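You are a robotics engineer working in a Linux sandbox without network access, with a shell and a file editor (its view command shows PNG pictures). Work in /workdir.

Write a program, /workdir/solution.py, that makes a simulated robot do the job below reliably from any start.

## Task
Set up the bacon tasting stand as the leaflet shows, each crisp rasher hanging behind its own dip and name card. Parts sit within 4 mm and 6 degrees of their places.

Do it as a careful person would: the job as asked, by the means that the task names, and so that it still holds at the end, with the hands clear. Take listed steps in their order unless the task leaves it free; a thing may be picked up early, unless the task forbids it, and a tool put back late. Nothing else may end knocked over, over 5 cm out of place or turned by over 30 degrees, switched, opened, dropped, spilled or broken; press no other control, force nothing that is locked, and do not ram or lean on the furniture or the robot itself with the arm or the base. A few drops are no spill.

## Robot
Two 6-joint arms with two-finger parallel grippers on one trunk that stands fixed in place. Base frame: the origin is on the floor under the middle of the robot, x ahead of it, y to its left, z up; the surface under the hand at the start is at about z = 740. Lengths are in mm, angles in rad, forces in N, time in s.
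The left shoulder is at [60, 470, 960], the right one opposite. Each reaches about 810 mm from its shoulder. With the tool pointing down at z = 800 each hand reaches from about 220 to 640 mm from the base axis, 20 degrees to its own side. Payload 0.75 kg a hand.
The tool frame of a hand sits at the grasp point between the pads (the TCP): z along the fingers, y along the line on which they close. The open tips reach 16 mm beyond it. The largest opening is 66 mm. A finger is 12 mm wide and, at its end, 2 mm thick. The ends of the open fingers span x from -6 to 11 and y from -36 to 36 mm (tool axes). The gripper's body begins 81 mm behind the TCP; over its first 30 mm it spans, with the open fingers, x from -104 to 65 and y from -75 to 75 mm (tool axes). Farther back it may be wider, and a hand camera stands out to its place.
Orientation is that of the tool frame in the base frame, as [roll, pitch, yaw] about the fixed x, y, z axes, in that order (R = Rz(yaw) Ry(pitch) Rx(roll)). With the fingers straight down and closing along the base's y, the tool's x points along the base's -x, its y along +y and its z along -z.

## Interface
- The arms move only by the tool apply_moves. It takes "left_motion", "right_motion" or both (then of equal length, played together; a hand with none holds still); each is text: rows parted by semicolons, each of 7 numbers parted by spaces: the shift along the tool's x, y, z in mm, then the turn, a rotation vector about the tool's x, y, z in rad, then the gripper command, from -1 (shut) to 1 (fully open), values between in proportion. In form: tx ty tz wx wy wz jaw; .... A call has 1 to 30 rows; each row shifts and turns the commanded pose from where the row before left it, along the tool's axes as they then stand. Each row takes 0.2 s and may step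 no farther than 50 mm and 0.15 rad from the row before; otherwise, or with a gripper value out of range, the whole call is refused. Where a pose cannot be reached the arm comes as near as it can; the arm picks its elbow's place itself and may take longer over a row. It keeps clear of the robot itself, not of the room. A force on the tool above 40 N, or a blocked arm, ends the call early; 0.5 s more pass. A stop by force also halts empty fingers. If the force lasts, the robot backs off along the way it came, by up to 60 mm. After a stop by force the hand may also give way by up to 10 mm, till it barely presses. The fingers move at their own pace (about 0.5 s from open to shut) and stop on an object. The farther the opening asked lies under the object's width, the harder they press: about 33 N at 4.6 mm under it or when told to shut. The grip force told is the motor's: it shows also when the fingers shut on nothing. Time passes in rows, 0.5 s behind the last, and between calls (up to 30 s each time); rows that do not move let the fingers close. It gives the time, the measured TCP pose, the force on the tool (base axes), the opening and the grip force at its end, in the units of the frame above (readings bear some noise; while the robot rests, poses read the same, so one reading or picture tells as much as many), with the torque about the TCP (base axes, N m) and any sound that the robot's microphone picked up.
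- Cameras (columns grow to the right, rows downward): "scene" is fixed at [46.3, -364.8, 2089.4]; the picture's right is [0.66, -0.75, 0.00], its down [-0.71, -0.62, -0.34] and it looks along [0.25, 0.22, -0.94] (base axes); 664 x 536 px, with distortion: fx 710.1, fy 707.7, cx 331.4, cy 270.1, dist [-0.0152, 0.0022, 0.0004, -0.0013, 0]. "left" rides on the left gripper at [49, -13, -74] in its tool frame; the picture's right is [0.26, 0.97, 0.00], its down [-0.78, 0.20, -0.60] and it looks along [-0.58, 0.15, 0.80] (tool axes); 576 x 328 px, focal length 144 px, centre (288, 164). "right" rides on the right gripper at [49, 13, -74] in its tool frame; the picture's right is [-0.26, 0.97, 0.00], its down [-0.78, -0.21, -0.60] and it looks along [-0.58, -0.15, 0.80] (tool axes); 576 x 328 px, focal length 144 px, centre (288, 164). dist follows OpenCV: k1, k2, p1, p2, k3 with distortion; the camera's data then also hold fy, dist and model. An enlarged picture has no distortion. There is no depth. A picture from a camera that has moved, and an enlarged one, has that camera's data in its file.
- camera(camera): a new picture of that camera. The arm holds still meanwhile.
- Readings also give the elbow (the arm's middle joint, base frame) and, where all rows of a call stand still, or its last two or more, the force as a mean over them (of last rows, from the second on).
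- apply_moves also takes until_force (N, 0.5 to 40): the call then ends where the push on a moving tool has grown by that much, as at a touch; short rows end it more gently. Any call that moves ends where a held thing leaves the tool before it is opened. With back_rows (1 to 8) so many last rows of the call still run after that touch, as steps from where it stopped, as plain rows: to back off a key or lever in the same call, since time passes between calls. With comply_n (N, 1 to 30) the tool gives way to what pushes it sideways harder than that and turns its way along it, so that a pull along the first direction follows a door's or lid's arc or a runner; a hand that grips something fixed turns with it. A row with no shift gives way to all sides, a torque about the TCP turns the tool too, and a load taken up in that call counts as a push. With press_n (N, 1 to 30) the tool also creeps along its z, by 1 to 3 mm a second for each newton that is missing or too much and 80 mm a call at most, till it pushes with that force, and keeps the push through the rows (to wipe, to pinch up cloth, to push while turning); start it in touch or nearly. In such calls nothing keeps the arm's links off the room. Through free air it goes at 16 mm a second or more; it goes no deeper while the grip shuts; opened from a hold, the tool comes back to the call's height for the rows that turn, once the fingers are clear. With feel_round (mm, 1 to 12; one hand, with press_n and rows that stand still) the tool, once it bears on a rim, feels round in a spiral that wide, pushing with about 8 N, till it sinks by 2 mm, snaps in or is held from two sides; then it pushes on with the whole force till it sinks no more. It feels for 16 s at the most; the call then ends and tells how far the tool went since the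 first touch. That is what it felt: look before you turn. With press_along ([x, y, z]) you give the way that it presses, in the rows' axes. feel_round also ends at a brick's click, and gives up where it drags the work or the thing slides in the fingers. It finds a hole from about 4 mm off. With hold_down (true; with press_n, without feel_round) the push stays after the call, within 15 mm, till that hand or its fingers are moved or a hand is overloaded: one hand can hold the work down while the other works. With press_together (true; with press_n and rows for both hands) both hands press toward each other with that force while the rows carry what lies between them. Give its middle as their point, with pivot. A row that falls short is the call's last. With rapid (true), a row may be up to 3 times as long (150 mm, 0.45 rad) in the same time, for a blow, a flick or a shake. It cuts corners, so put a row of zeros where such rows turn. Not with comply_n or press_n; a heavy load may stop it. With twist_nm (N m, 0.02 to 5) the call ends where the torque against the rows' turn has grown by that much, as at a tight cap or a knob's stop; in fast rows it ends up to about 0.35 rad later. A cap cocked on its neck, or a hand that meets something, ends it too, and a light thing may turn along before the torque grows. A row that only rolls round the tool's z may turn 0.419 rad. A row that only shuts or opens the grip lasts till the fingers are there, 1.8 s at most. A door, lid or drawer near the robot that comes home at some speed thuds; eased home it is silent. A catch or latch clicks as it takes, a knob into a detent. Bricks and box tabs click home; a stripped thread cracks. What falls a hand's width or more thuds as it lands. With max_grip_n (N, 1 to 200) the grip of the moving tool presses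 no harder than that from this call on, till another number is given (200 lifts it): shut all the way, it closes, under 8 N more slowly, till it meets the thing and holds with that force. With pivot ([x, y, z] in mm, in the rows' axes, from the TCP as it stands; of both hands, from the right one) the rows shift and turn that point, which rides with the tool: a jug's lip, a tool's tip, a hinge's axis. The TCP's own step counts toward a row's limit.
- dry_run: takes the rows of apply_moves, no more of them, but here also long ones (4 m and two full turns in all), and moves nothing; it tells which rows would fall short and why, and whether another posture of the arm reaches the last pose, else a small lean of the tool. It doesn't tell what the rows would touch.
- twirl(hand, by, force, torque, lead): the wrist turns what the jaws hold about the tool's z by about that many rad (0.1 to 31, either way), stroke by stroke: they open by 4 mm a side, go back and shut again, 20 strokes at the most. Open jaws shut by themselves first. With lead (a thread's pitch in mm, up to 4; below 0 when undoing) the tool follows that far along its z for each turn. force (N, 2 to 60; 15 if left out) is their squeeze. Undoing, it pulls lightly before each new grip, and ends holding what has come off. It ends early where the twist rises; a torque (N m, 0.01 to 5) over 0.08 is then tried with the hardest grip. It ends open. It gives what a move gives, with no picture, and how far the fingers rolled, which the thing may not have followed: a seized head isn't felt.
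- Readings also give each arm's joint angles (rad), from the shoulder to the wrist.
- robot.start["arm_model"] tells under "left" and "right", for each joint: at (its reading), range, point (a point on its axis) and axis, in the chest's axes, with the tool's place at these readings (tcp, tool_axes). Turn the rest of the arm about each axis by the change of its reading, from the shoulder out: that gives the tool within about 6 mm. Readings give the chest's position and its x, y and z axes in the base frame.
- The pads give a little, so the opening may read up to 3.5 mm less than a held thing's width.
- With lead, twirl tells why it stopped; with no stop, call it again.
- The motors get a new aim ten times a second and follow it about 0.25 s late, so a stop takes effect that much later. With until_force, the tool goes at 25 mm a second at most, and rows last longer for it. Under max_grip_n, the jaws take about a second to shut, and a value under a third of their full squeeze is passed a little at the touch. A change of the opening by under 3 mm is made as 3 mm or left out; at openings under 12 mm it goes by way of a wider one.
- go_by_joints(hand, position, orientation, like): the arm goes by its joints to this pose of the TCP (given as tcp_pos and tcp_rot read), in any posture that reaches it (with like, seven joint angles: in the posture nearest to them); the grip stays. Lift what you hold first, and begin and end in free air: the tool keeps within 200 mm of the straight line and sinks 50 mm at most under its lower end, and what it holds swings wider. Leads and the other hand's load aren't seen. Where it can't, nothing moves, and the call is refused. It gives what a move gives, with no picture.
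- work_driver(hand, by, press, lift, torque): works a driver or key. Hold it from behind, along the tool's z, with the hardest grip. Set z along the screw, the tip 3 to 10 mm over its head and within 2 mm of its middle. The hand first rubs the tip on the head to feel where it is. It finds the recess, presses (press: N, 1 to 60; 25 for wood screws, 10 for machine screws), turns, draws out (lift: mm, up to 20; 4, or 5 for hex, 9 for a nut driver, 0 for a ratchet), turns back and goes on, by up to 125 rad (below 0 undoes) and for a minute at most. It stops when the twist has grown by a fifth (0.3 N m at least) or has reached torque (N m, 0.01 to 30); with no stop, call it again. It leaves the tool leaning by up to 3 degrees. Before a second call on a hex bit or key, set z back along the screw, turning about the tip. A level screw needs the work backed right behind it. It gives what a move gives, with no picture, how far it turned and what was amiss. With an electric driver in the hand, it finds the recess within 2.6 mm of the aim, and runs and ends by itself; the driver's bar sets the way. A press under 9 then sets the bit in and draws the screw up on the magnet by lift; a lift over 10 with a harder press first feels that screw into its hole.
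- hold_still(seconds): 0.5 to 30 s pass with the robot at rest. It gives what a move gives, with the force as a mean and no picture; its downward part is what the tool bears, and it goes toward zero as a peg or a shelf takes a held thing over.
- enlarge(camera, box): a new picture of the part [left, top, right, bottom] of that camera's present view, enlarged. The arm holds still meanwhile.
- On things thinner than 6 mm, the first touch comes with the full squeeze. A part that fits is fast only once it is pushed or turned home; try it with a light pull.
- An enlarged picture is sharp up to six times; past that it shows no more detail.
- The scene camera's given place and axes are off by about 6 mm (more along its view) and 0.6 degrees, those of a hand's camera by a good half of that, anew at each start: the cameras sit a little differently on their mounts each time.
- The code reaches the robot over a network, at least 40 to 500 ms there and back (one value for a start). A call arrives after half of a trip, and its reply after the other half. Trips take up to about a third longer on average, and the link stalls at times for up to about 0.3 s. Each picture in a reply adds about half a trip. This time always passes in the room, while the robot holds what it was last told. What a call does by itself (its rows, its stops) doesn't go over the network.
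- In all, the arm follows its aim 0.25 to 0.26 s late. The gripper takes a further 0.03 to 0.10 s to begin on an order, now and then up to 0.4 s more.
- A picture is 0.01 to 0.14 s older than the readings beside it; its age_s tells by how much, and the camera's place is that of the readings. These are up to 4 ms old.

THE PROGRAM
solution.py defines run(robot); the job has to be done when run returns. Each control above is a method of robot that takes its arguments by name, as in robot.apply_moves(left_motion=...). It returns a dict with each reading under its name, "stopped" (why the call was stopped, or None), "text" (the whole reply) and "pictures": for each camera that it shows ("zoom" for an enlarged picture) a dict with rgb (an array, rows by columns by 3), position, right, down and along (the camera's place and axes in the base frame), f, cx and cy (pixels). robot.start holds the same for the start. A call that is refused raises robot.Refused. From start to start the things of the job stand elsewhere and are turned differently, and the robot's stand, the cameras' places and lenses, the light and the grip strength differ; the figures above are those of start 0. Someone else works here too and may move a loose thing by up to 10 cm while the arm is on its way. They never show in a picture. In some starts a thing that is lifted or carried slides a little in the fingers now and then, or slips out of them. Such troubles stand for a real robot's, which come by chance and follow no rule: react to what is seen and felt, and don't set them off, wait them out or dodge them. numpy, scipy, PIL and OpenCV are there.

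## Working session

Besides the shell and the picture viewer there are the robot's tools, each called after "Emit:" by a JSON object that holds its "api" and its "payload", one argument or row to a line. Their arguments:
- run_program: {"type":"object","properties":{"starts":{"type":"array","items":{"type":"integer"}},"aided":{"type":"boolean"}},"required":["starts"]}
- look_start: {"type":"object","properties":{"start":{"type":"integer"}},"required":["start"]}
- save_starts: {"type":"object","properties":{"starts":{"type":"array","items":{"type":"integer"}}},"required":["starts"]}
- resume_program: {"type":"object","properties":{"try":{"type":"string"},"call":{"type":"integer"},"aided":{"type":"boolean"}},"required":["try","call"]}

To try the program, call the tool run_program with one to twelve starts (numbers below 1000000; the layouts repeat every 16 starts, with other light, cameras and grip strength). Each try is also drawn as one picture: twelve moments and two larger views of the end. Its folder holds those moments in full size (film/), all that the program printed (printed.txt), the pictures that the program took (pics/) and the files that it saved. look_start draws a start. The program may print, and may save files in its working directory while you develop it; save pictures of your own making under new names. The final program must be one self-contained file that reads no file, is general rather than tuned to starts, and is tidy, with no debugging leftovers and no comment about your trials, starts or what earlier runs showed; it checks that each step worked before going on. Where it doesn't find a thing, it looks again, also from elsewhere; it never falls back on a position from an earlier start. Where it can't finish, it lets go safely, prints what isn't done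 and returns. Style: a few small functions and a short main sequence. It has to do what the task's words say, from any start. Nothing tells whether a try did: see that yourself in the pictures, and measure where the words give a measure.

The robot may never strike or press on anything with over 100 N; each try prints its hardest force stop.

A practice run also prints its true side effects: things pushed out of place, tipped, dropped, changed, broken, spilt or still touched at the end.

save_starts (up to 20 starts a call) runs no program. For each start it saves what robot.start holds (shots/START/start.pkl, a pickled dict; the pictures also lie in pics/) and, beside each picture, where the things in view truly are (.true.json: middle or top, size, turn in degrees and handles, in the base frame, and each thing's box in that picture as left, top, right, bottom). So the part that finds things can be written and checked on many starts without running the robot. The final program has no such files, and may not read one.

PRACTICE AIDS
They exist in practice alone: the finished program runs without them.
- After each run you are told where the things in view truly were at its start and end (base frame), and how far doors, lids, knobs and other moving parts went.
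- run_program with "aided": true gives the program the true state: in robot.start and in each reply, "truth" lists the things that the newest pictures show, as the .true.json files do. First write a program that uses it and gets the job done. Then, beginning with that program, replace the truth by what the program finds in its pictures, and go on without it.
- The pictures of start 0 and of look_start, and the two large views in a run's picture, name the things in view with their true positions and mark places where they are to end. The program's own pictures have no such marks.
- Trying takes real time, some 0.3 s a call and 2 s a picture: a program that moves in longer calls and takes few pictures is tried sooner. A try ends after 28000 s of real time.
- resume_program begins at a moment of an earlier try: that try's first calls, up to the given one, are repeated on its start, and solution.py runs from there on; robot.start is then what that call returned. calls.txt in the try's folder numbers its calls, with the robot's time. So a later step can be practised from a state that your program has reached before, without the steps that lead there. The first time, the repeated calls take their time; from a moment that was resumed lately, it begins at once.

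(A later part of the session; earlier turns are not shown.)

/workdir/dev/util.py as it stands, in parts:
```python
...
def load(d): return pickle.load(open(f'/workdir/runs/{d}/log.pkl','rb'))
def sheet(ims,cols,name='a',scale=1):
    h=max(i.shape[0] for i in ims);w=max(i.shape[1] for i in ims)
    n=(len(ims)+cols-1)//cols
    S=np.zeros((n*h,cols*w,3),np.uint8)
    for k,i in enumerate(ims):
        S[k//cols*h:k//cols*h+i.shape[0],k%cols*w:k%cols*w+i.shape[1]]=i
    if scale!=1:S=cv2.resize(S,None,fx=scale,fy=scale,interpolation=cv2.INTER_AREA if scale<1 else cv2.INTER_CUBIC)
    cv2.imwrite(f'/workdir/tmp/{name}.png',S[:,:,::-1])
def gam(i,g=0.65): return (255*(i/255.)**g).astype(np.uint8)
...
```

Emit:
{"api": "run_program", "payload": {
  "starts": [10],
  "aided": true
}}

```text
start 10: the program ran to its end; ended at 126 s after 129 calls; force stops 0; side effects: none; picture: runs/012_start10/film.png
truly, at the start (base frame, mm): walnut tasting stand middle [488.0, -69.0, 758.0], turned -88.0 degrees; brass post middle [362.0, 243.0, 829.0], turned -83.0 degrees; brass post middle [368.0, 189.0, 829.0], turned -83.0 degrees; bacon rail middle [336.0, -130.0, 747.0], turned -88.0 degrees; crisp maple rasher middle [611.0, -419.0, 815.0], turned -8.0 degrees; mustard cup middle [452.0, 319.0, 758.0], turned -40.0 degrees; maple name card middle [599.0, 178.0, 774.0], turned -92.0 degrees; crisp pepper rasher middle [488.0, -401.0, 815.0], turned -8.0 degrees; barbecue sauce cup middle [656.0, -136.0, 758.0], turned -6.0 degrees; pepper name card middle [503.0, 182.0, 774.0], turned -92.0 degrees; crisp chilli rasher middle [672.0, -428.0, 815.0], turned -8.0 degrees; ketchup cup middle [561.0, 288.0, 758.0], turned 43.0 degrees; chilli name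 card middle [551.0, 180.0, 774.0], turned -92.0 degrees; crisp herb rasher middle [549.0, -410.0, 815.0], turned -8.0 degrees; herb dip cup middle [663.0, 250.0, 758.0], turned -15.0 degrees; herb name card middle [455.0, 184.0, 774.0], turned -92.0 degrees
truly, at the end (base frame, mm): walnut tasting stand middle [488.0, -69.0, 758.0], turned -88.0 degrees; brass post middle [362.0, 243.0, 829.0], turned -83.0 degrees; brass post middle [368.0, 189.0, 829.0], turned -83.0 degrees; bacon rail middle [336.0, -130.0, 747.0], turned -88.0 degrees; crisp maple rasher middle [611.0, -419.0, 815.0], turned -8.0 degrees; mustard cup middle [452.0, 319.0, 758.0], turned -40.0 degrees; maple name card middle [599.0, 178.0, 774.0], turned -92.0 degrees; crisp pepper rasher middle [488.0, -401.0, 815.0], turned -8.0 degrees; barbecue sauce cup middle [656.0, -136.0, 758.0], turned -6.0 degrees; pepper name card middle [503.0, 182.0, 774.0], turned -92.0 degrees; crisp chilli rasher middle [672.0, -428.0, 815.0], turned -8.0 degrees; ketchup cup middle [561.0, 288.0, 758.0], turned 43.0 degrees; chilli name card middle [551.0, 180.0, 774.0], turned -92.0 degrees; crisp herb rasher middle [549.0, -410.0, 815.0], turned -8.0 degrees; herb dip cup middle [663.0, 250.0, 758.0], turned -15.0 degrees; herb name card middle [455.0, 184.0, 774.0], turned -92.0 degrees
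rasher [0.17 0.27 1.7  0.   1.17 0.31]
rasher [ 0.23  0.07  2.13 -0.21  0.62  0.52]
rasher [-0.12  0.36  1.76  0.41  0.92 -1.4 ]
rasher [0.24 0.58 1.27 0.   1.29 1.46]
rail [0.54 0.31 2.08 0.   0.75 0.54]
slot [0.65 0.57 1.57 0.   1.   0.65]
slot [ 0.61  0.5   1.74  0.17  0.79 -0.9 ]
leaflet [ 0.68  0.7   1.01 -0.24  1.06  0.58]
card [-0.6   0.62  1.31  0.    1.21 -0.6 ]
card [-0.41  0.68  1.29 -0.34  1.01  1.15]
cup [-0.37  0.47  1.79  0.    0.88 -0.02]
cup [-0.32  0.29  2.24 -0.45  0.2   0.63]
post [-0.64  0.11  1.77  0.    1.26  0.75]
post [-0.77 -0.15  2.43  0.38  0.49 -0.73]
```

```bash
cd /workdir/dev; python3 - <<'E'
from util import *
L=load('012_start10')
sheet([gam(L[i]['rgb']) for i in (1,4,5,7,10,14,17,20,21)],3,'a')
sheet([gam(L[i]['rgb']) for i in (24,25,28,31,34,36,37,39,41)],3,'b')
E
```

```text
(no output)
```

View /workdir/tmp/a.png

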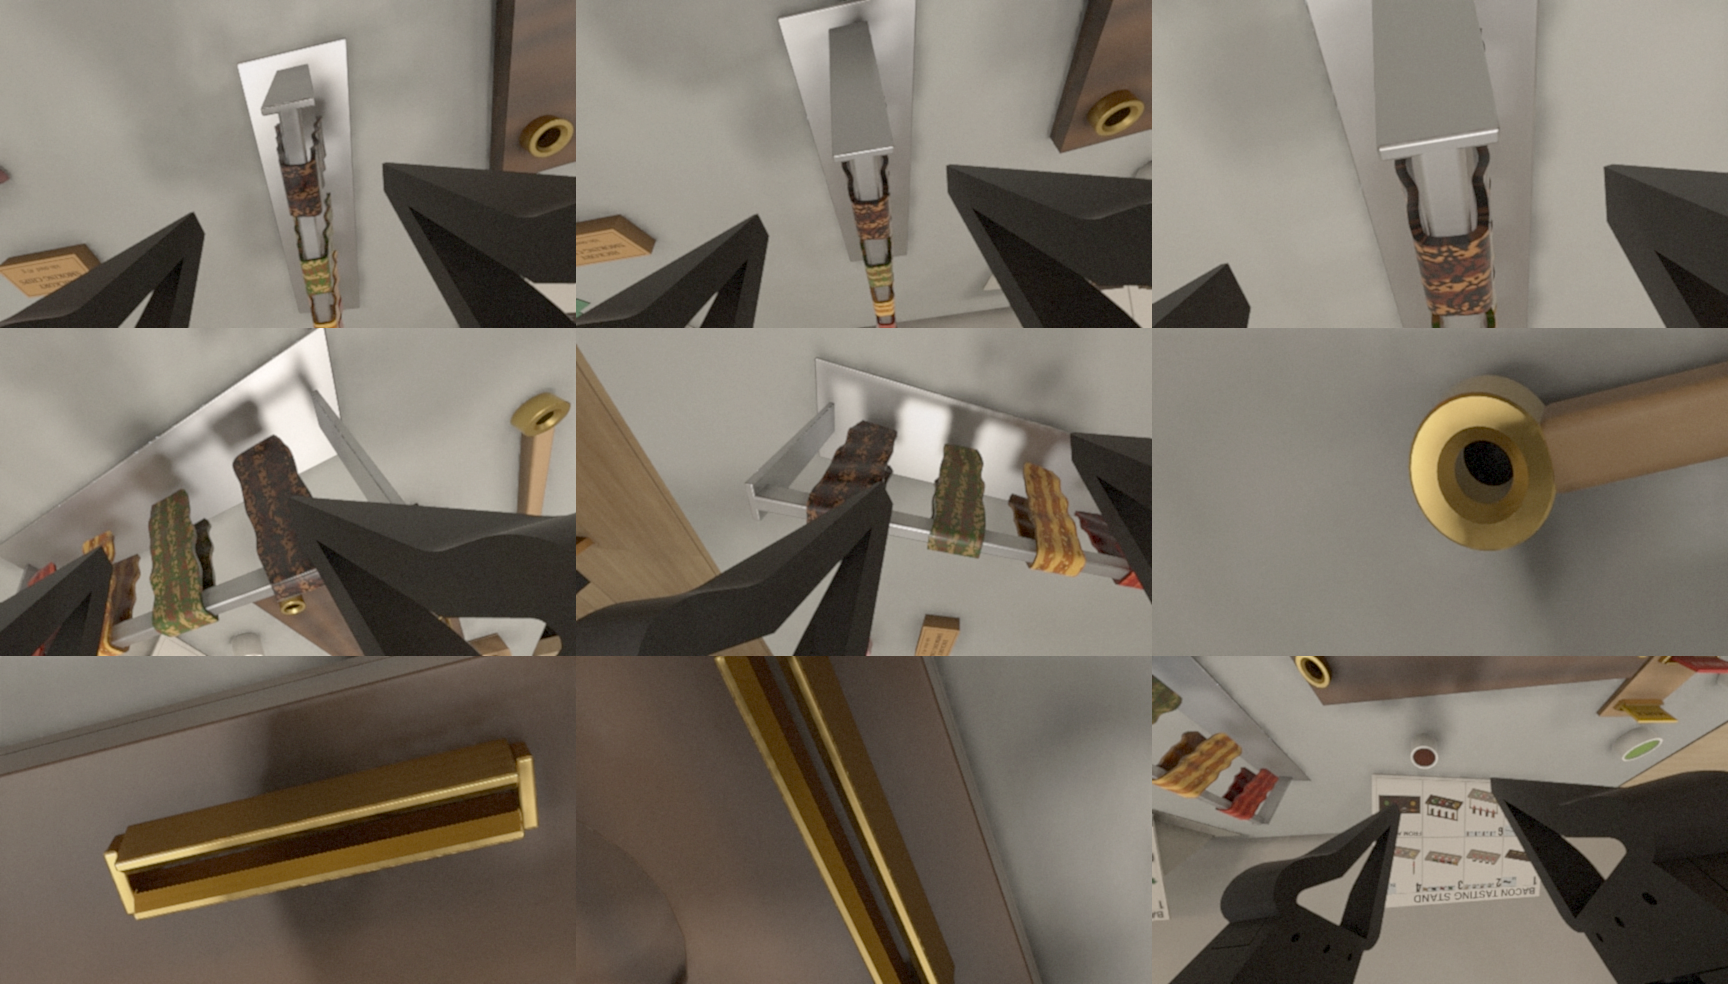

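View /workdir/tmp/b.png

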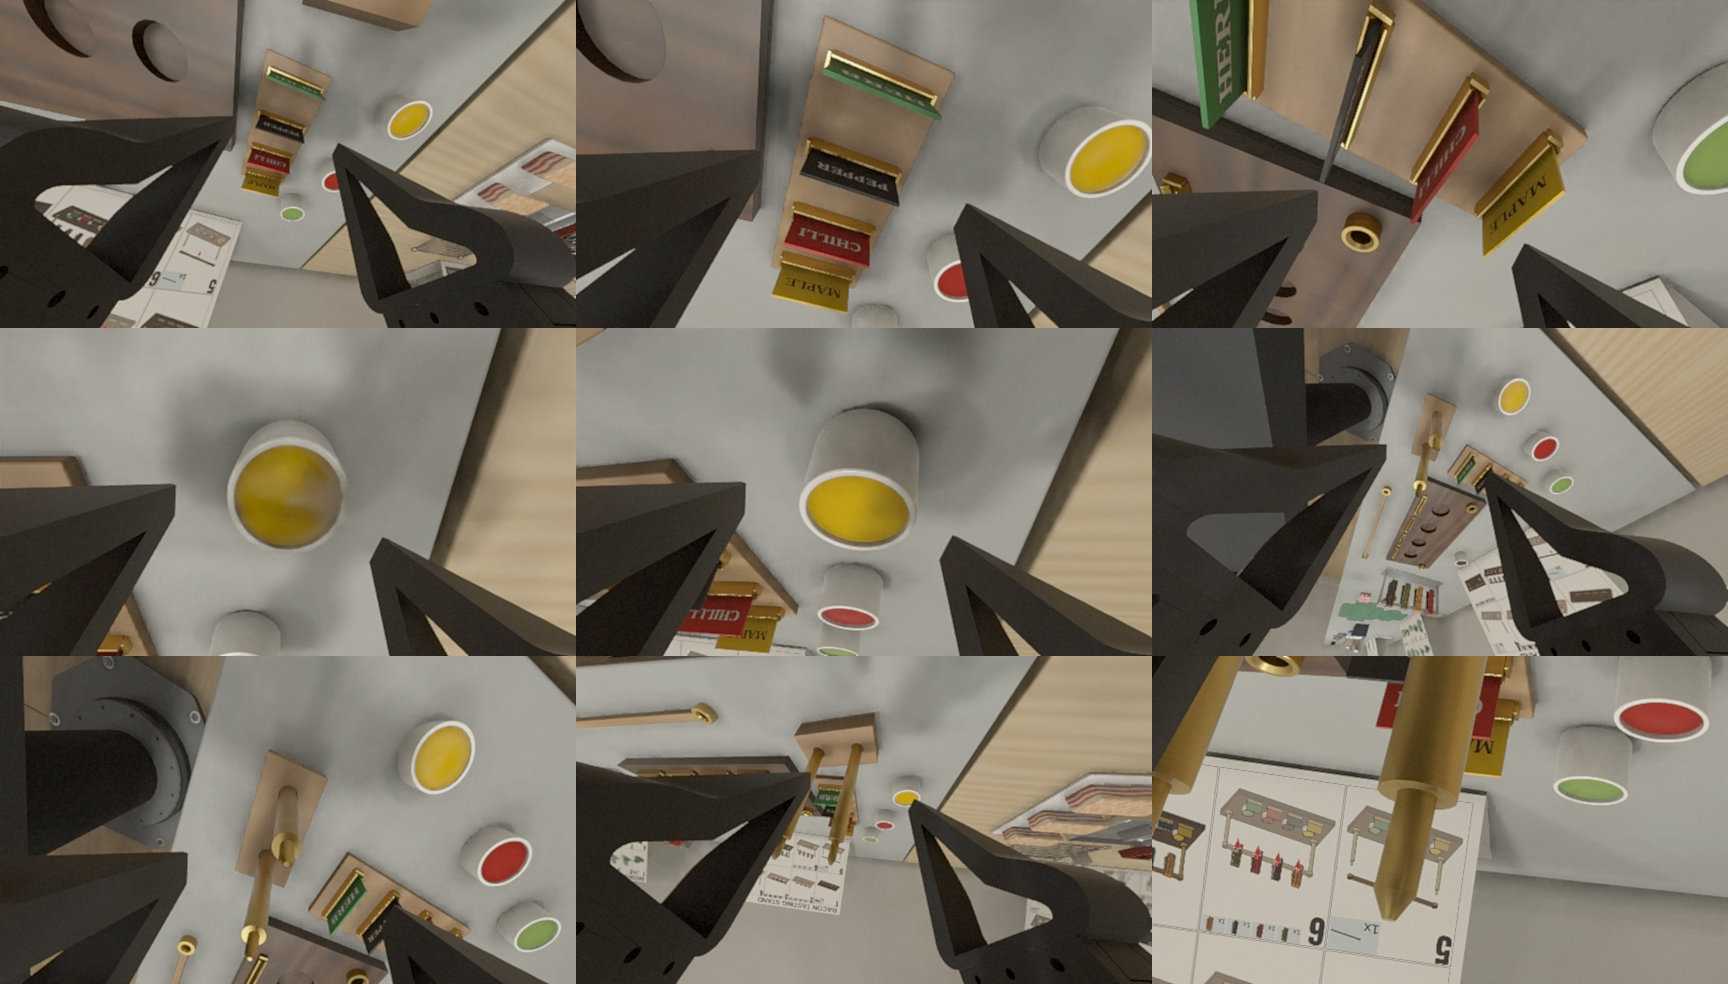

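```bash
cd /workdir; ls; ls dev src runs; cat src/a_base.py; cat dev/plib.py
```

```text
dev
pics
runs
shots
solution.py
src
start0
tmp
dev:
ba.py
cal1.py
cal2.py
cal3.py
dyn.py
dyn2.py
fit0.py
kin0.py
plib.py
probe_geo.py
util.py

runs:
002_start1
003_start0
004_start0
005_start0
005_start13
006_start10
006_start5
007_start10
008_start10
009_start10
010_start10
011_start10
012_start10

src:
a_base.py
"""Sets up the bacon tasting stand in the leaflet's order: cups, cards, posts, rail, rashers.

Lengths are in mm and poses are 4 x 4 matrices. Every thing is found by fitting a model of its
edges to the pictures; the arms are calibrated against the stand before the work begins.
"""
import itertools

import cv2
import numpy as np
from scipy.optimize import least_squares
from scipy.spatial.transform import Rotation

TABLE = 740.0
DEG = np.pi / 180
inv, norm = np.linalg.inv, np.linalg.norm


class Trouble(Exception):
    """A step did not work out."""


# ---------------------------------------------------------------- poses and kinematics

def pose(rotation=np.eye(3), position=(0, 0, 0)):
    T = np.eye(4)
    T[:3, :3], T[:3, 3] = rotation, position
    return T


def rz(a):
    c, s = np.cos(a), np.sin(a)
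    return np.array([[c, -s, 0], [s, c, 0], [0, 0, 1]])


def ry(a):
    c, s = np.cos(a), np.sin(a)
    return np.array([[c, 0, s], [0, 1, 0], [-s, 0, c]])


def turn(vector):
    return cv2.Rodrigues(np.array(vector, float))[0]


def rotvec(R):
    return Rotation.from_matrix(R).as_rotvec()


def at(x=0, y=0, z=0, yaw=0):
    return pose(rz(yaw), (x, y, z))


def twist(v):
    return pose(turn(v[:3]), v[3:6])


def carry(T, points):
    return np.asarray(points, float) @ T[:3, :3].T + T[:3, 3]


def yaw_of(T):
    return np.arctan2(T[1, 0], T[0, 0])


def lean_of(T):
    return np.arccos(np.clip(T[2, 2], -1, 1))


def grid(*axes):
    return np.array(list(itertools.product(*axes)), float)


UPPER_ARM, FOREARM, HAND = np.array([59.55, 0, 300]), 300.0, 199.7


def forward(q):
    """The tool's pose from the shoulder at these joint angles."""
    upper = rz(q[0]) @ ry(q[1])
    fore = upper @ ry(q[2])
    tool = fore @ rz(q[3]) @ ry(q[4]) @ rz(q[5])
    return pose(tool, upper @ UPPER_ARM + FOREARM * fore[:, 2] + HAND * tool[:, 2])


def inverse(T):
    """The elbow-up joint angles of a tool pose; the elbow is straight where it is out of reach."""
    wrist, a, crank = T[:3, 3] - HAND * T[:3, 2], norm(UPPER_ARM), np.arctan2(*UPPER_ARM[::2])
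    bend = np.arccos(np.clip((wrist @ wrist - a * a - FOREARM ** 2) / (2 * a * FOREARM), -1, 1))
    swing = np.arctan2(wrist[1], wrist[0])
    lift = np.arctan2(norm(wrist[:2]), wrist[2]) - np.arctan2(FOREARM * np.sin(bend), a + FOREARM * np.cos(bend))
    M = (rz(swing) @ ry(lift + bend)).T @ T[:3, :3]
    return np.array([swing, lift - crank, bend + crank, np.arctan2(M[1, 2], M[0, 2]),
                     np.arccos(np.clip(M[2, 2], -1, 1)), np.arctan2(M[2, 1], -M[2, 0])])

import numpy as np, cv2, pickle, time
from scipy.spatial.transform import Rotation as Rot
np.set_printoptions(precision=2,suppress=True,linewidth=160)
def pose(R,p):
    T=np.eye(4);T[:3,:3]=R;T[:3,3]=p;return T
def read(r,s): return pose(Rot.from_euler('xyz',r[s+'_tcp_rot']).as_matrix(),r[s+'_tcp_pos'])
def rv(R): return Rot.from_matrix(R).as_rotvec()
def RV(v): return Rot.from_rotvec(v).as_matrix()
DOWN=np.diag([-1.,1,-1])
def tool(p,yaw=0,tilt=0,spin=0):
    return pose(RV([0,0,np.radians(yaw)])@RV([0,-np.radians(tilt),0])@DOWN@RV([0,0,np.radians(spin)]),p)
def rows(A,B,jaw,step=30,turn=0.12):
    w=rv(A[:3,:3].T@B[:3,:3]);d=B[:3,3]-A[:3,3]
    n=max(1,int(np.ceil(max(np.linalg.norm(d)/step,np.linalg.norm(w)/turn))))
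    out=[]
    for i in range(n):
        R=A[:3,:3]@RV(w*i/n)
        out.append(' '.join('%.5f'%v for v in [*(R.T@d/n),*(w/n),jaw]))
    return out
class Arm:
    def __init__(s,robot,side):
        s.robot=robot;s.side=side;s.r=robot.start;s.cmd=read(s.r,side);s.jaw=1
    def go(s,T,jaw=None,step=30,**k):
        if jaw is not None:s.jaw=jaw
        rr=rows(s.cmd,T,s.jaw,step)
        for i in range(0,len(rr),30):
            s.r=s.robot.apply_moves(**{s.side+'_motion':';'.join(rr[i:i+30])},**k)
        s.cmd=T.copy()
        return s.r
    def now(s): return read(s.r,s.side)
    def show(s,tag=''):
        N=s.now();print(tag,'t',s.r['time_s'],'cmd',s.cmd[:3,3],'err',N[:3,3]-s.cmd[:3,3],'rot',np.degrees(rv(N[:3,:3]@s.cmd[:3,:3].T)),'F',s.r[s.side+'_force'],'q',s.r[s.side+'_joint angles'],s.r['stopped'])
LOG=[]
def snap(robot,arm,cam,box=None,tag=''):
    r=robot.enlarge(camera=cam,box=[int(v) for v in box]) if box is not None else robot.camera(camera=cam)
    p=dict(r['pictures']['zoom' if box is not None else cam]);p['cam']=cam;p['tag']=tag
    if arm is not None:
        p['r']={k:v for k,v in arm.r.items() if k not in('pictures','truth','text')};p['cmd']=arm.cmd.copy()
    p['truth']=r.get('truth');LOG.append(p);return p
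def proj(p,P):
    d=np.atleast_2d(P)-p['position'];z=d@p['along']
    return np.stack([d@p['right']/z*p['f']+p['cx'],d@p['down']/z*p['f']+p['cy']],1)
def look(robot,arm,P,zoom,tag=''):
    u,v=proj(robot.start['pictures']['scene'],np.array(P,float))[0]
    w,h=332/zoom,268/zoom
    u=np.clip(u,w,664-w);v=np.clip(v,h,536-h)
    return snap(robot,arm,'scene',[u-w,v-h,u+w,v+h],tag)
def save(): pickle.dump(LOG,open('log.pkl','wb'))
def thing(r,n): return [t for t in r['truth'] if n in t['name']][0]
```

```bash
cd /workdir; cat dev/fit0.py dev/util.py dev/cal3.py; cat shots/0/pics/000_scene.true.json | head -c 3000
```

```text
from util import *
from scipy.spatial.transform import Rotation as Rot
from scipy.optimize import least_squares
def pose(R,p):
    T=np.eye(4);T[:3,:3]=R;T[:3,3]=p;return T
def RV(v): return Rot.from_rotvec(v).as_matrix()
def rv(R): return Rot.from_matrix(R).as_rotvec()
inv=np.linalg.inv
def app(T,P): return P@T[:3,:3].T+T[:3,3]
def camT(p):
    R=np.stack([p['right'],p['down'],p['along']],1);u,s,v=np.linalg.svd(R);return pose(u@v,p['position'])
def pix(p,Q): return Q[...,:2]/Q[...,2:]*p['f']+[p['cx']+OFF,p['cy']+OFF]
OFF=-0.5
DARK=np.array([-1,-1,-1])/3**.5;LIGHT=-DARK;BRASS=np.array([.7,.6,-1.]);BRASS/=np.linalg.norm(BRASS)
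G0=dict(H=20,wy=-12,wr=24.2,wd=10,sx=169,sy=50,so=13,sc=10,cy=-68,cz=32,cl=31.5,cw=5,sz=36,wx=80)
def seg(a,b,inward,w,n):
    t=(np.arange(n)+.5)[:,None]/n;P=np.array(a,float)*(1-t)+np.array(b,float)*t
    d=np.subtract(b,a,dtype=float);d/=np.linalg.norm(d)
    return np.hstack([P,np.tile(d,(n,1)),np.tile(inward,(n,1)),np.tile(w,(n,1))])
def circ(c,r,w,n):
    a=np.arange(n)*2*np.pi/n;u=np.stack([np.cos(a),np.sin(a),0*a],1)
    return np.hstack([c+r*u,np.stack([-u[:,1],u[:,0],0*a],1),-u,np.tile(w,(n,1))])
def stand(g,eye):
    E=[];H=g['H']
    cs=[(-190,-85),(190,-85),(190,85),(-190,85)]
    for i in range(4):
        a,b=np.array(cs[i],float),np.array(cs[(i+1)%4],float);d=(b-a)/np.linalg.norm(b-a);n=np.array([-d[1],d[0]])
        z=H if (eye[:2]-a)@n>0 else 0
        if z==H: E.append(seg([*a,z],[*b,z],[*n,0],DARK,int(np.linalg.norm(b-a)/5)))
    for k in(-1.5,-.5,.5,1.5):
        x=k*g['wx']
        c=circ(np.array([x,g['wy'],H]),g['wr'],DARK,36)
        v=eye-c[:,:3];m=np.sum(v*c[:,6:9],1)/v[:,2]>0.12
        m=np.sum((eye-circ(np.array([k*80,-12,20]),24,DARK,36)[:,:3])*c[:,6:9],1)/(eye[2]-20)>0.15
        E.append(c[m]);c=circ(np.array([x,g['wy'],H-g['wd']]),g['wr'],LIGHT,36);E.append(c[m])
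        l,w,y,z=g['cl'],g['cw'],g['cy'],g['cz']
        for s in(-1,1):
            if s*(eye[1]+68)<5:E.append(seg([x-l+3,y+s*w,z],[x+l-3,y+s*w,z],[0,-s,0],LIGHT,12))
            if s*(eye[0]-k*80)<31:E.append(seg([x+s*l,y-w+1,z],[x+s*l,y+w-1,z],[-s,0,0],LIGHT,4))
    for s in(-1,1):
        c=np.array([s*g['sx'],g['sy'],g['sz']])
        E.append(circ(c,g['so'],LIGHT,24));E.append(circ(c,g['sc'],DARK,20))
    return np.vstack(E)
def feat(p):
    if 'F' not in p:p['F']=np.log(cv2.GaussianBlur(p['rgb'].astype(np.float32),(0,0),.8)+15)
    return p['F']
def normals(p,X,E):
    Q=app(X,E[:,:3]);u=pix(p,Q);t=pix(p,app(X,E[:,:3]+.05*E[:,3:6]))-u;i=pix(p,app(X,E[:,:3]+.05*E[:,6:9]))-u
    n=np.stack([-t[:,1],t[:,0]],1);n/=np.linalg.norm(n,axis=1,keepdims=True)+1e-12;n*=np.sign(np.sum(n*i,1))[:,None]
    h,w=p['rgb'].shape[:2]
    ok=(Q[:,2]>10)&(u[:,0]>3)&(u[:,1]>3)&(u[:,0]<w-4)&(u[:,1]<h-4)
    return u,n,ok
def match(p,X,E,R):
    u,n,ok=normals(p,X,E);s=np.arange(-R-1,R+1.1,.5)
    S=(u[:,None]+n[:,None]*s[None,:,None]).astype(np.float32)
    I=cv2.remap(feat(p),S[...,0],S[...,1],cv2.INTER_CUBIC,borderMode=cv2.BORDER_REPLICATE)
    D=np.einsum('nsc,nc->ns',I[:,2:]-I[:,:-2],E[:,9:12]);s=s[1:-1]
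    pk=(D[:,1:-1]>=D[:,2:])&(D[:,1:-1]>D[:,:-2])
    sc=np.where(pk,np.minimum(D[:,1:-1],.3)*np.exp(-.5*(s[1:-1]/R)**2),0);j=sc.argmax(1)+1;i=np.arange(len(E))
    a,b,c=D[i,j-1],D[i,j],D[i,j+1];off=s[j]+.25*(a-c)/np.minimum(a-2*b+c,-1e-9)
    return u+n*off[:,None],n,ok&(sc.max(1)>.06),ok
def twist(x,c): 
    R=RV(x[:3]);return pose(R,c-R@c+x[3:])
def refine(ps,X,model,radii=(8,6,4,3,2,2)):
    for R in radii:
        E=model(inv(X)[:3,3]);M=[match(p,X,E,R) for p in ps]
        def res(x):
            Y=twist(x,np.zeros(3))@X
            return np.concatenate([np.sum((pix(p,app(Y,E[m[2],:3]))-m[0][m[2]])*m[1][m[2]],1) for p,m in zip(ps,M)]+[x[:3]*10,x[3:]/20])
        r=least_squares(res,np.zeros(6),loss='cauchy',f_scale=R/4,x_scale=[.01]*3+[1]*3,max_nfev=10)
        X=twist(r.x,np.zeros(3))@X
    return X,(np.abs(r.fun[:-6])<1).sum(),sum(m[3].sum() for m in M),np.median(np.abs(r.fun[:-6]))
def coarse(p,X,model,span,step,roll=0,top=5):
    E=model(inv(X)[:3,3]);u,n,ok=normals(p,X,E);E=E[ok];n=n[ok];Q=app(X,E[:,:3])
    sg=max(1,np.radians(step)*p['f']*.6)
    F=cv2.GaussianBlur(feat(p).sum(2)/3**.5,(0,0),sg);gx=cv2.Sobel(F,-1,1,0)/8*sg*2.5;gy=cv2.Sobel(F,-1,0,1)/8*sg*2.5
    g=np.arange(-span,span+.01,step);rs=np.arange(-roll,roll+.01,1.5) if roll else [0]
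    W=np.radians(np.array([(a,b,c) for a in g for b in g for c in rs]))
    U=pix(p,np.einsum('kij,nj->kni',Rot.from_rotvec(W).as_matrix(),Q)).astype(np.float32)
    d=(cv2.remap(gx,U[...,0],U[...,1],1)*n[:,0]+cv2.remap(gy,U[...,0],U[...,1],1)*n[:,1])*np.sign(E[:,9])
    sc=np.clip(d,-.1,.3).mean(1);out=[]
    for k in np.argsort(-sc):
        if all(np.linalg.norm(W[k]-W[j])>np.radians(2*step) for j in out):out.append(k)
        if len(out)==top:break
    return [pose(RV(W[k]),np.zeros(3))@X for k in out]
def draw(p,X,E,im=None,R=2):
    im=gam(p['rgb']) if im is None else im;q,n,g,ok=match(p,X,E,R);u,_,_=normals(p,X,E)
    for a,b,c in zip(u[ok],q[ok],g[ok]):
        cv2.circle(im,tuple((a*16).astype(int)),14,(0,255,0) if c and np.linalg.norm(a-b)<1 else (255,0,0),-1,cv2.LINE_AA,4)
    return im
if __name__=='__main__':
    import pickle
    sets=[]
    for run in('005_start0','005_start13'):
        L=load(run);t=[t for t in L[0]['truth'] if 'stand' in t['name']][0]
        S=pose(RV([0,0,np.radians(t['yaw'])]),[*t['centre'][:2],740])
        gs=[[L[i],L[i+1]] for i in range(14,30,2)]
        if run.endswith('t0'):gs.append(L[1:5])
        for ps in gs:
            X=inv(camT(ps[0]))@S;model=lambda e:stand(G0,e)
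            c=coarse(ps[0],X,model,7,.7,6) if ps[0]['cam']!='scene' else coarse(ps[0],X,model,1.5,.1)
            best=max((refine(ps,refine(ps[:1],x,model)[0],model) for x in c),key=lambda r:r[1])
            print(run,best[1:]);sets.append([ps,best[0],S])
    pickle.dump(sets,open('../tmp/sets.pkl','wb'))
    sheet([draw(s[0][0],s[1],stand(G0,inv(s[1])[:3,3])) for s in sets[:8]],3)
import pickle,cv2,numpy as np
np.set_printoptions(precision=2,suppress=True,linewidth=170)
def load(d): return pickle.load(open(f'/workdir/runs/{d}/log.pkl','rb'))
def sheet(ims,cols,name='a',scale=1):
    h=max(i.shape[0] for i in ims);w=max(i.shape[1] for i in ims)
    n=(len(ims)+cols-1)//cols
    S=np.zeros((n*h,cols*w,3),np.uint8)
    for k,i in enumerate(ims):
        S[k//cols*h:k//cols*h+i.shape[0],k%cols*w:k%cols*w+i.shape[1]]=i
    if scale!=1:S=cv2.resize(S,None,fx=scale,fy=scale,interpolation=cv2.INTER_AREA if scale<1 else cv2.INTER_CUBIC)
    cv2.imwrite(f'/workdir/tmp/{name}.png',S[:,:,::-1])
def gam(i,g=0.65): return (255*(i/255.)**g).astype(np.uint8)
def proj(p,P):
    d=np.atleast_2d(P)-p['position'];z=d@p['along']
    return np.stack([d@p['right']/z*p['f']+p['cx'],d@p['down']/z*p['f']+p['cy']],1)
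def ray(p,uv):
    uv=np.atleast_2d(uv).astype(float)
    return p['along']+np.outer((uv[:,0]-p['cx'])/p['f'],p['right'])+np.outer((uv[:,1]-p['cy'])/p['f'],p['down'])
def onz(p,uv,z):
    d=ray(p,uv);return p['position']+d*((z-p['position'][2])/d[:,2])[:,None]
def rect(p,c,yaw,z,xr,yr,s,grid=10):
    y=np.radians(yaw);ex=np.array([np.cos(y),np.sin(y),0]);ey=np.array([-np.sin(y),np.cos(y),0])
    X,Y=np.meshgrid(np.arange(xr[0],xr[1],1/s),np.arange(yr[1],yr[0],-1/s))
    P=np.array([c[0],c[1],z])+X.reshape(-1,1)*ex+Y.reshape(-1,1)*ey
    uv=proj(p,P).astype(np.float32).reshape(*X.shape,2)
    im=gam(cv2.remap(p['rgb'],uv[...,0],uv[...,1],cv2.INTER_CUBIC))
    if grid:
        for x in range(int(np.ceil(xr[0]/grid))*grid,xr[1],grid):
            for yy in range(int(np.ceil(yr[0]/grid))*grid,yr[1],grid):
                cv2.circle(im,(int((x-xr[0])*s),int((yr[1]-yy)*s)),1,(0,255,255) if x and yy else (255,0,255),-1)
    return im
import fit0
from fit0 import *
from kin0 import fk,ik,rz,ry,shoulder
exec(open('cal2.py').read().split('for run in')[0])
g={'H': 21.6, 'wy': -12, 'wr': 24, 'wd': 12.4, 'sx': 168, 'sy': 50.0, 'so': 13.0, 'sc': 9.6, 'cy': -68, 'cz': 31.25, 'cl': 31.05, 'cw': 4.8, 'sz': 36.0, 'wx': 80}
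for run in('006_start10','006_start5'):
  sets=pickle.load(open(f'../tmp/sets_{run}.pkl','rb'))
  for side in('right','left'):
    D=[]
    for ps,X,S,qual in sets:
        if ps[0]['cam']!=side:continue
        r=ps[0]['r'];T=pose(Rot.from_euler('xyz',r[side+'_tcp_rot']).as_matrix(),r[side+'_tcp_pos'])
        E=stand(g,inv(X)[:3,3]);ms=[]
        for p in ps:
            m=match(p,X,E,2);ms.append((p,E[m[2],:3],m[0][m[2]],m[1][m[2]]))
        D.append((ik(side,T),inv(T)@camT(ps[0]),S,ms,X))
    M=D[0][1]
    def res(x,mode):
        out=[]
        for q,_,S,ms,X in D:
            dq=x[:6].copy()
            if mode>=1:dq[1:5]+=x[15:19]*grav(q)
            C=pose(RV([0,0,x[14]]),[x[12],x[13],0])@fk(side,q+dq)@M@twist(x[6:12],np.zeros(3))
            Y=inv(C)@S if mode>=0 else X
            for p,P,u,n in ms:
                Q=app(Y,P);v=pix(p,Q)
                if mode>=2:v=v+x[19:21]+Q[:,:2]/Q[:,2:]*p['f']*x[21]
                out.append(np.sum((v-u)*n,1))
        return np.r_[np.concatenate(out),x[:6]*2,x[6:9]*10,x[9:12]/20,x[12:14]/2,x[14]*50,x[15:]]
    x=np.zeros(22);print('free',np.median(np.abs(res(x,-1))))
    for mode in(0,1,2):
        r=least_squares(res,x,args=(mode,),loss='cauchy',f_scale=3,x_scale='jac',max_nfev=10)
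        r=least_squares(res,r.x,args=(mode,),loss='cauchy',f_scale=.5,x_scale='jac',max_nfev=20);x=r.x
        print(run,side,mode,'med %.3f'%np.median(np.abs(r.fun)),'off',np.degrees(r.x[:6]),'cam',np.degrees(r.x[6:9]),r.x[9:12],'k',r.x[15:19]*1000,'px',r.x[19:]*[1,1,100])
{"time_s": 0.0, "things": [{"name": "walnut tasting stand", "centre": [418.0, -85.0, 758.0], "size": [380.0, 170.0, 36.0], "yaw": -86.0, "tilt": 0, "foot_top_z": [740.0, 776.0], "box": [252, 203, 456, 362]}, {"name": "brass post", "centre": [254.0, 251.0, 829.0], "size": [14.0, 14.0, 171.0], "yaw": -85.0, "tilt": 0, "foot_top_z": [744.0, 915.0], "box": [156, 191, 179, 226]}, {"name": "brass post", "centre": [258.0, 198.0, 829.0], "size": [14.0, 14.0, 171.0], "yaw": -85.0, "tilt": 0, "foot_top_z": [744.0, 915.0], "box": [179, 208, 199, 242]}, {"name": "bacon rail", "centre": [256.0, -50.0, 747.0], "size": [358.0, 20.0, 14.0], "yaw": 96.0, "tilt": 0, "foot_top_z": [740.0, 754.0], "box": [213, 267, 362, 372]}, {"name": "crisp maple rasher", "centre": [397.0, -377.0, 815.0], "size": [30.0, 34.0, 88.0], "yaw": 7.0, "tilt": 0, "foot_top_z": [771.0, 859.0], "box": [452, 354, 480, 383]}, {"name": "mustard cup", "centre": [435.0, 298.0, 758.0], "size": [46.0, 46.0, 36.0], "yaw": 74.0, "tilt": 0, "foot_top_z": [740.0, 776.0], "box": [209, 139, 234, 166]}, {"name": "maple name card", "centre": [481.0, 194.0, 774.0], "size": [56.0, 2.0, 44.0], "yaw": -82.0, "tilt": 0, "foot_top_z": [752.0, 796.0], "box": [260, 152, 284, 173]}, {"name": "crisp pepper rasher", "centre": [274.0, -391.0, 815.0], "size": [30.0, 34.0, 88.0], "yaw": 7.0, "tilt": 0, "foot_top_z": [771.0, 859.0], "box": [417, 411, 443, 438]}, {"name": "barbecue sauce cup", "centre": [358.0, 374.0, 758.0], "size": [46.0, 46.0, 36.0], "yaw": -95.0, "tilt":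 0, "foot_top_z": [740.0, 776.0], "box": [158, 143, 183, 169]}, {"name": "pepper name card", "centre": [386.0, 180.0, 774.0], "size": [56.0, 2.0, 44.0], "yaw": -82.0, "tilt": 0, "foot_top_z": [752.0, 796.0], "box": [232, 187, 247, 199]}, {"name": "crisp chilli rasher", "centre": [458.0, -370.0, 815.0], "size": [30.0, 34.0, 88.0], "yaw": 7.0, "tilt": 0, "foot_top_z": [771.0, 859.0], "box": [470, 326, 498, 356]}, {"name": "ketchup cup", "centre": [333.0, 298.0, 758.0], "size": [46.0, 46.0, 36.0], "yaw": 80.0, "tilt": 0, "foot_top_z": [740.0, 776.0], "box": [175, 172, 199, 199]}, {"name": "chilli name card", "centre": [434.0, 187.0, 774.0], "size": [56.0, 2.0, 44.0], "yaw": -82.0, "tilt": 0, "foot_top_z": [752.0, 796.0], "box": [246, 169, 271, 191]}, {"name": "crisp herb rasher", "centre": [335.0, -384.0, 815.0], "size": [30.0, 34.0, 88.0], "yaw": 7.0, "tilt": 0, "foot_top_z": [771.0, 859.0], "box": [434, 382, 462, 411]}, {"name": "herb dip cup", "centre": [528.0, 303.0, 758.0], "size": [46.0, 46.0, 36.0], "yaw": -90.0, "tilt": 0, "foot_top_z": [740.0, 776.0], "box": [238, 109, 262, 135]}, {"name": "herb name card", "centre": [339.0, 173.0, 774.0], "size": [56.0, 2.0, 44.0], "yaw": -82.0, "tilt": 0, "foot_top_z": [752.0, 796.0], "box": [219, 205, 238, 224]}]}
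```

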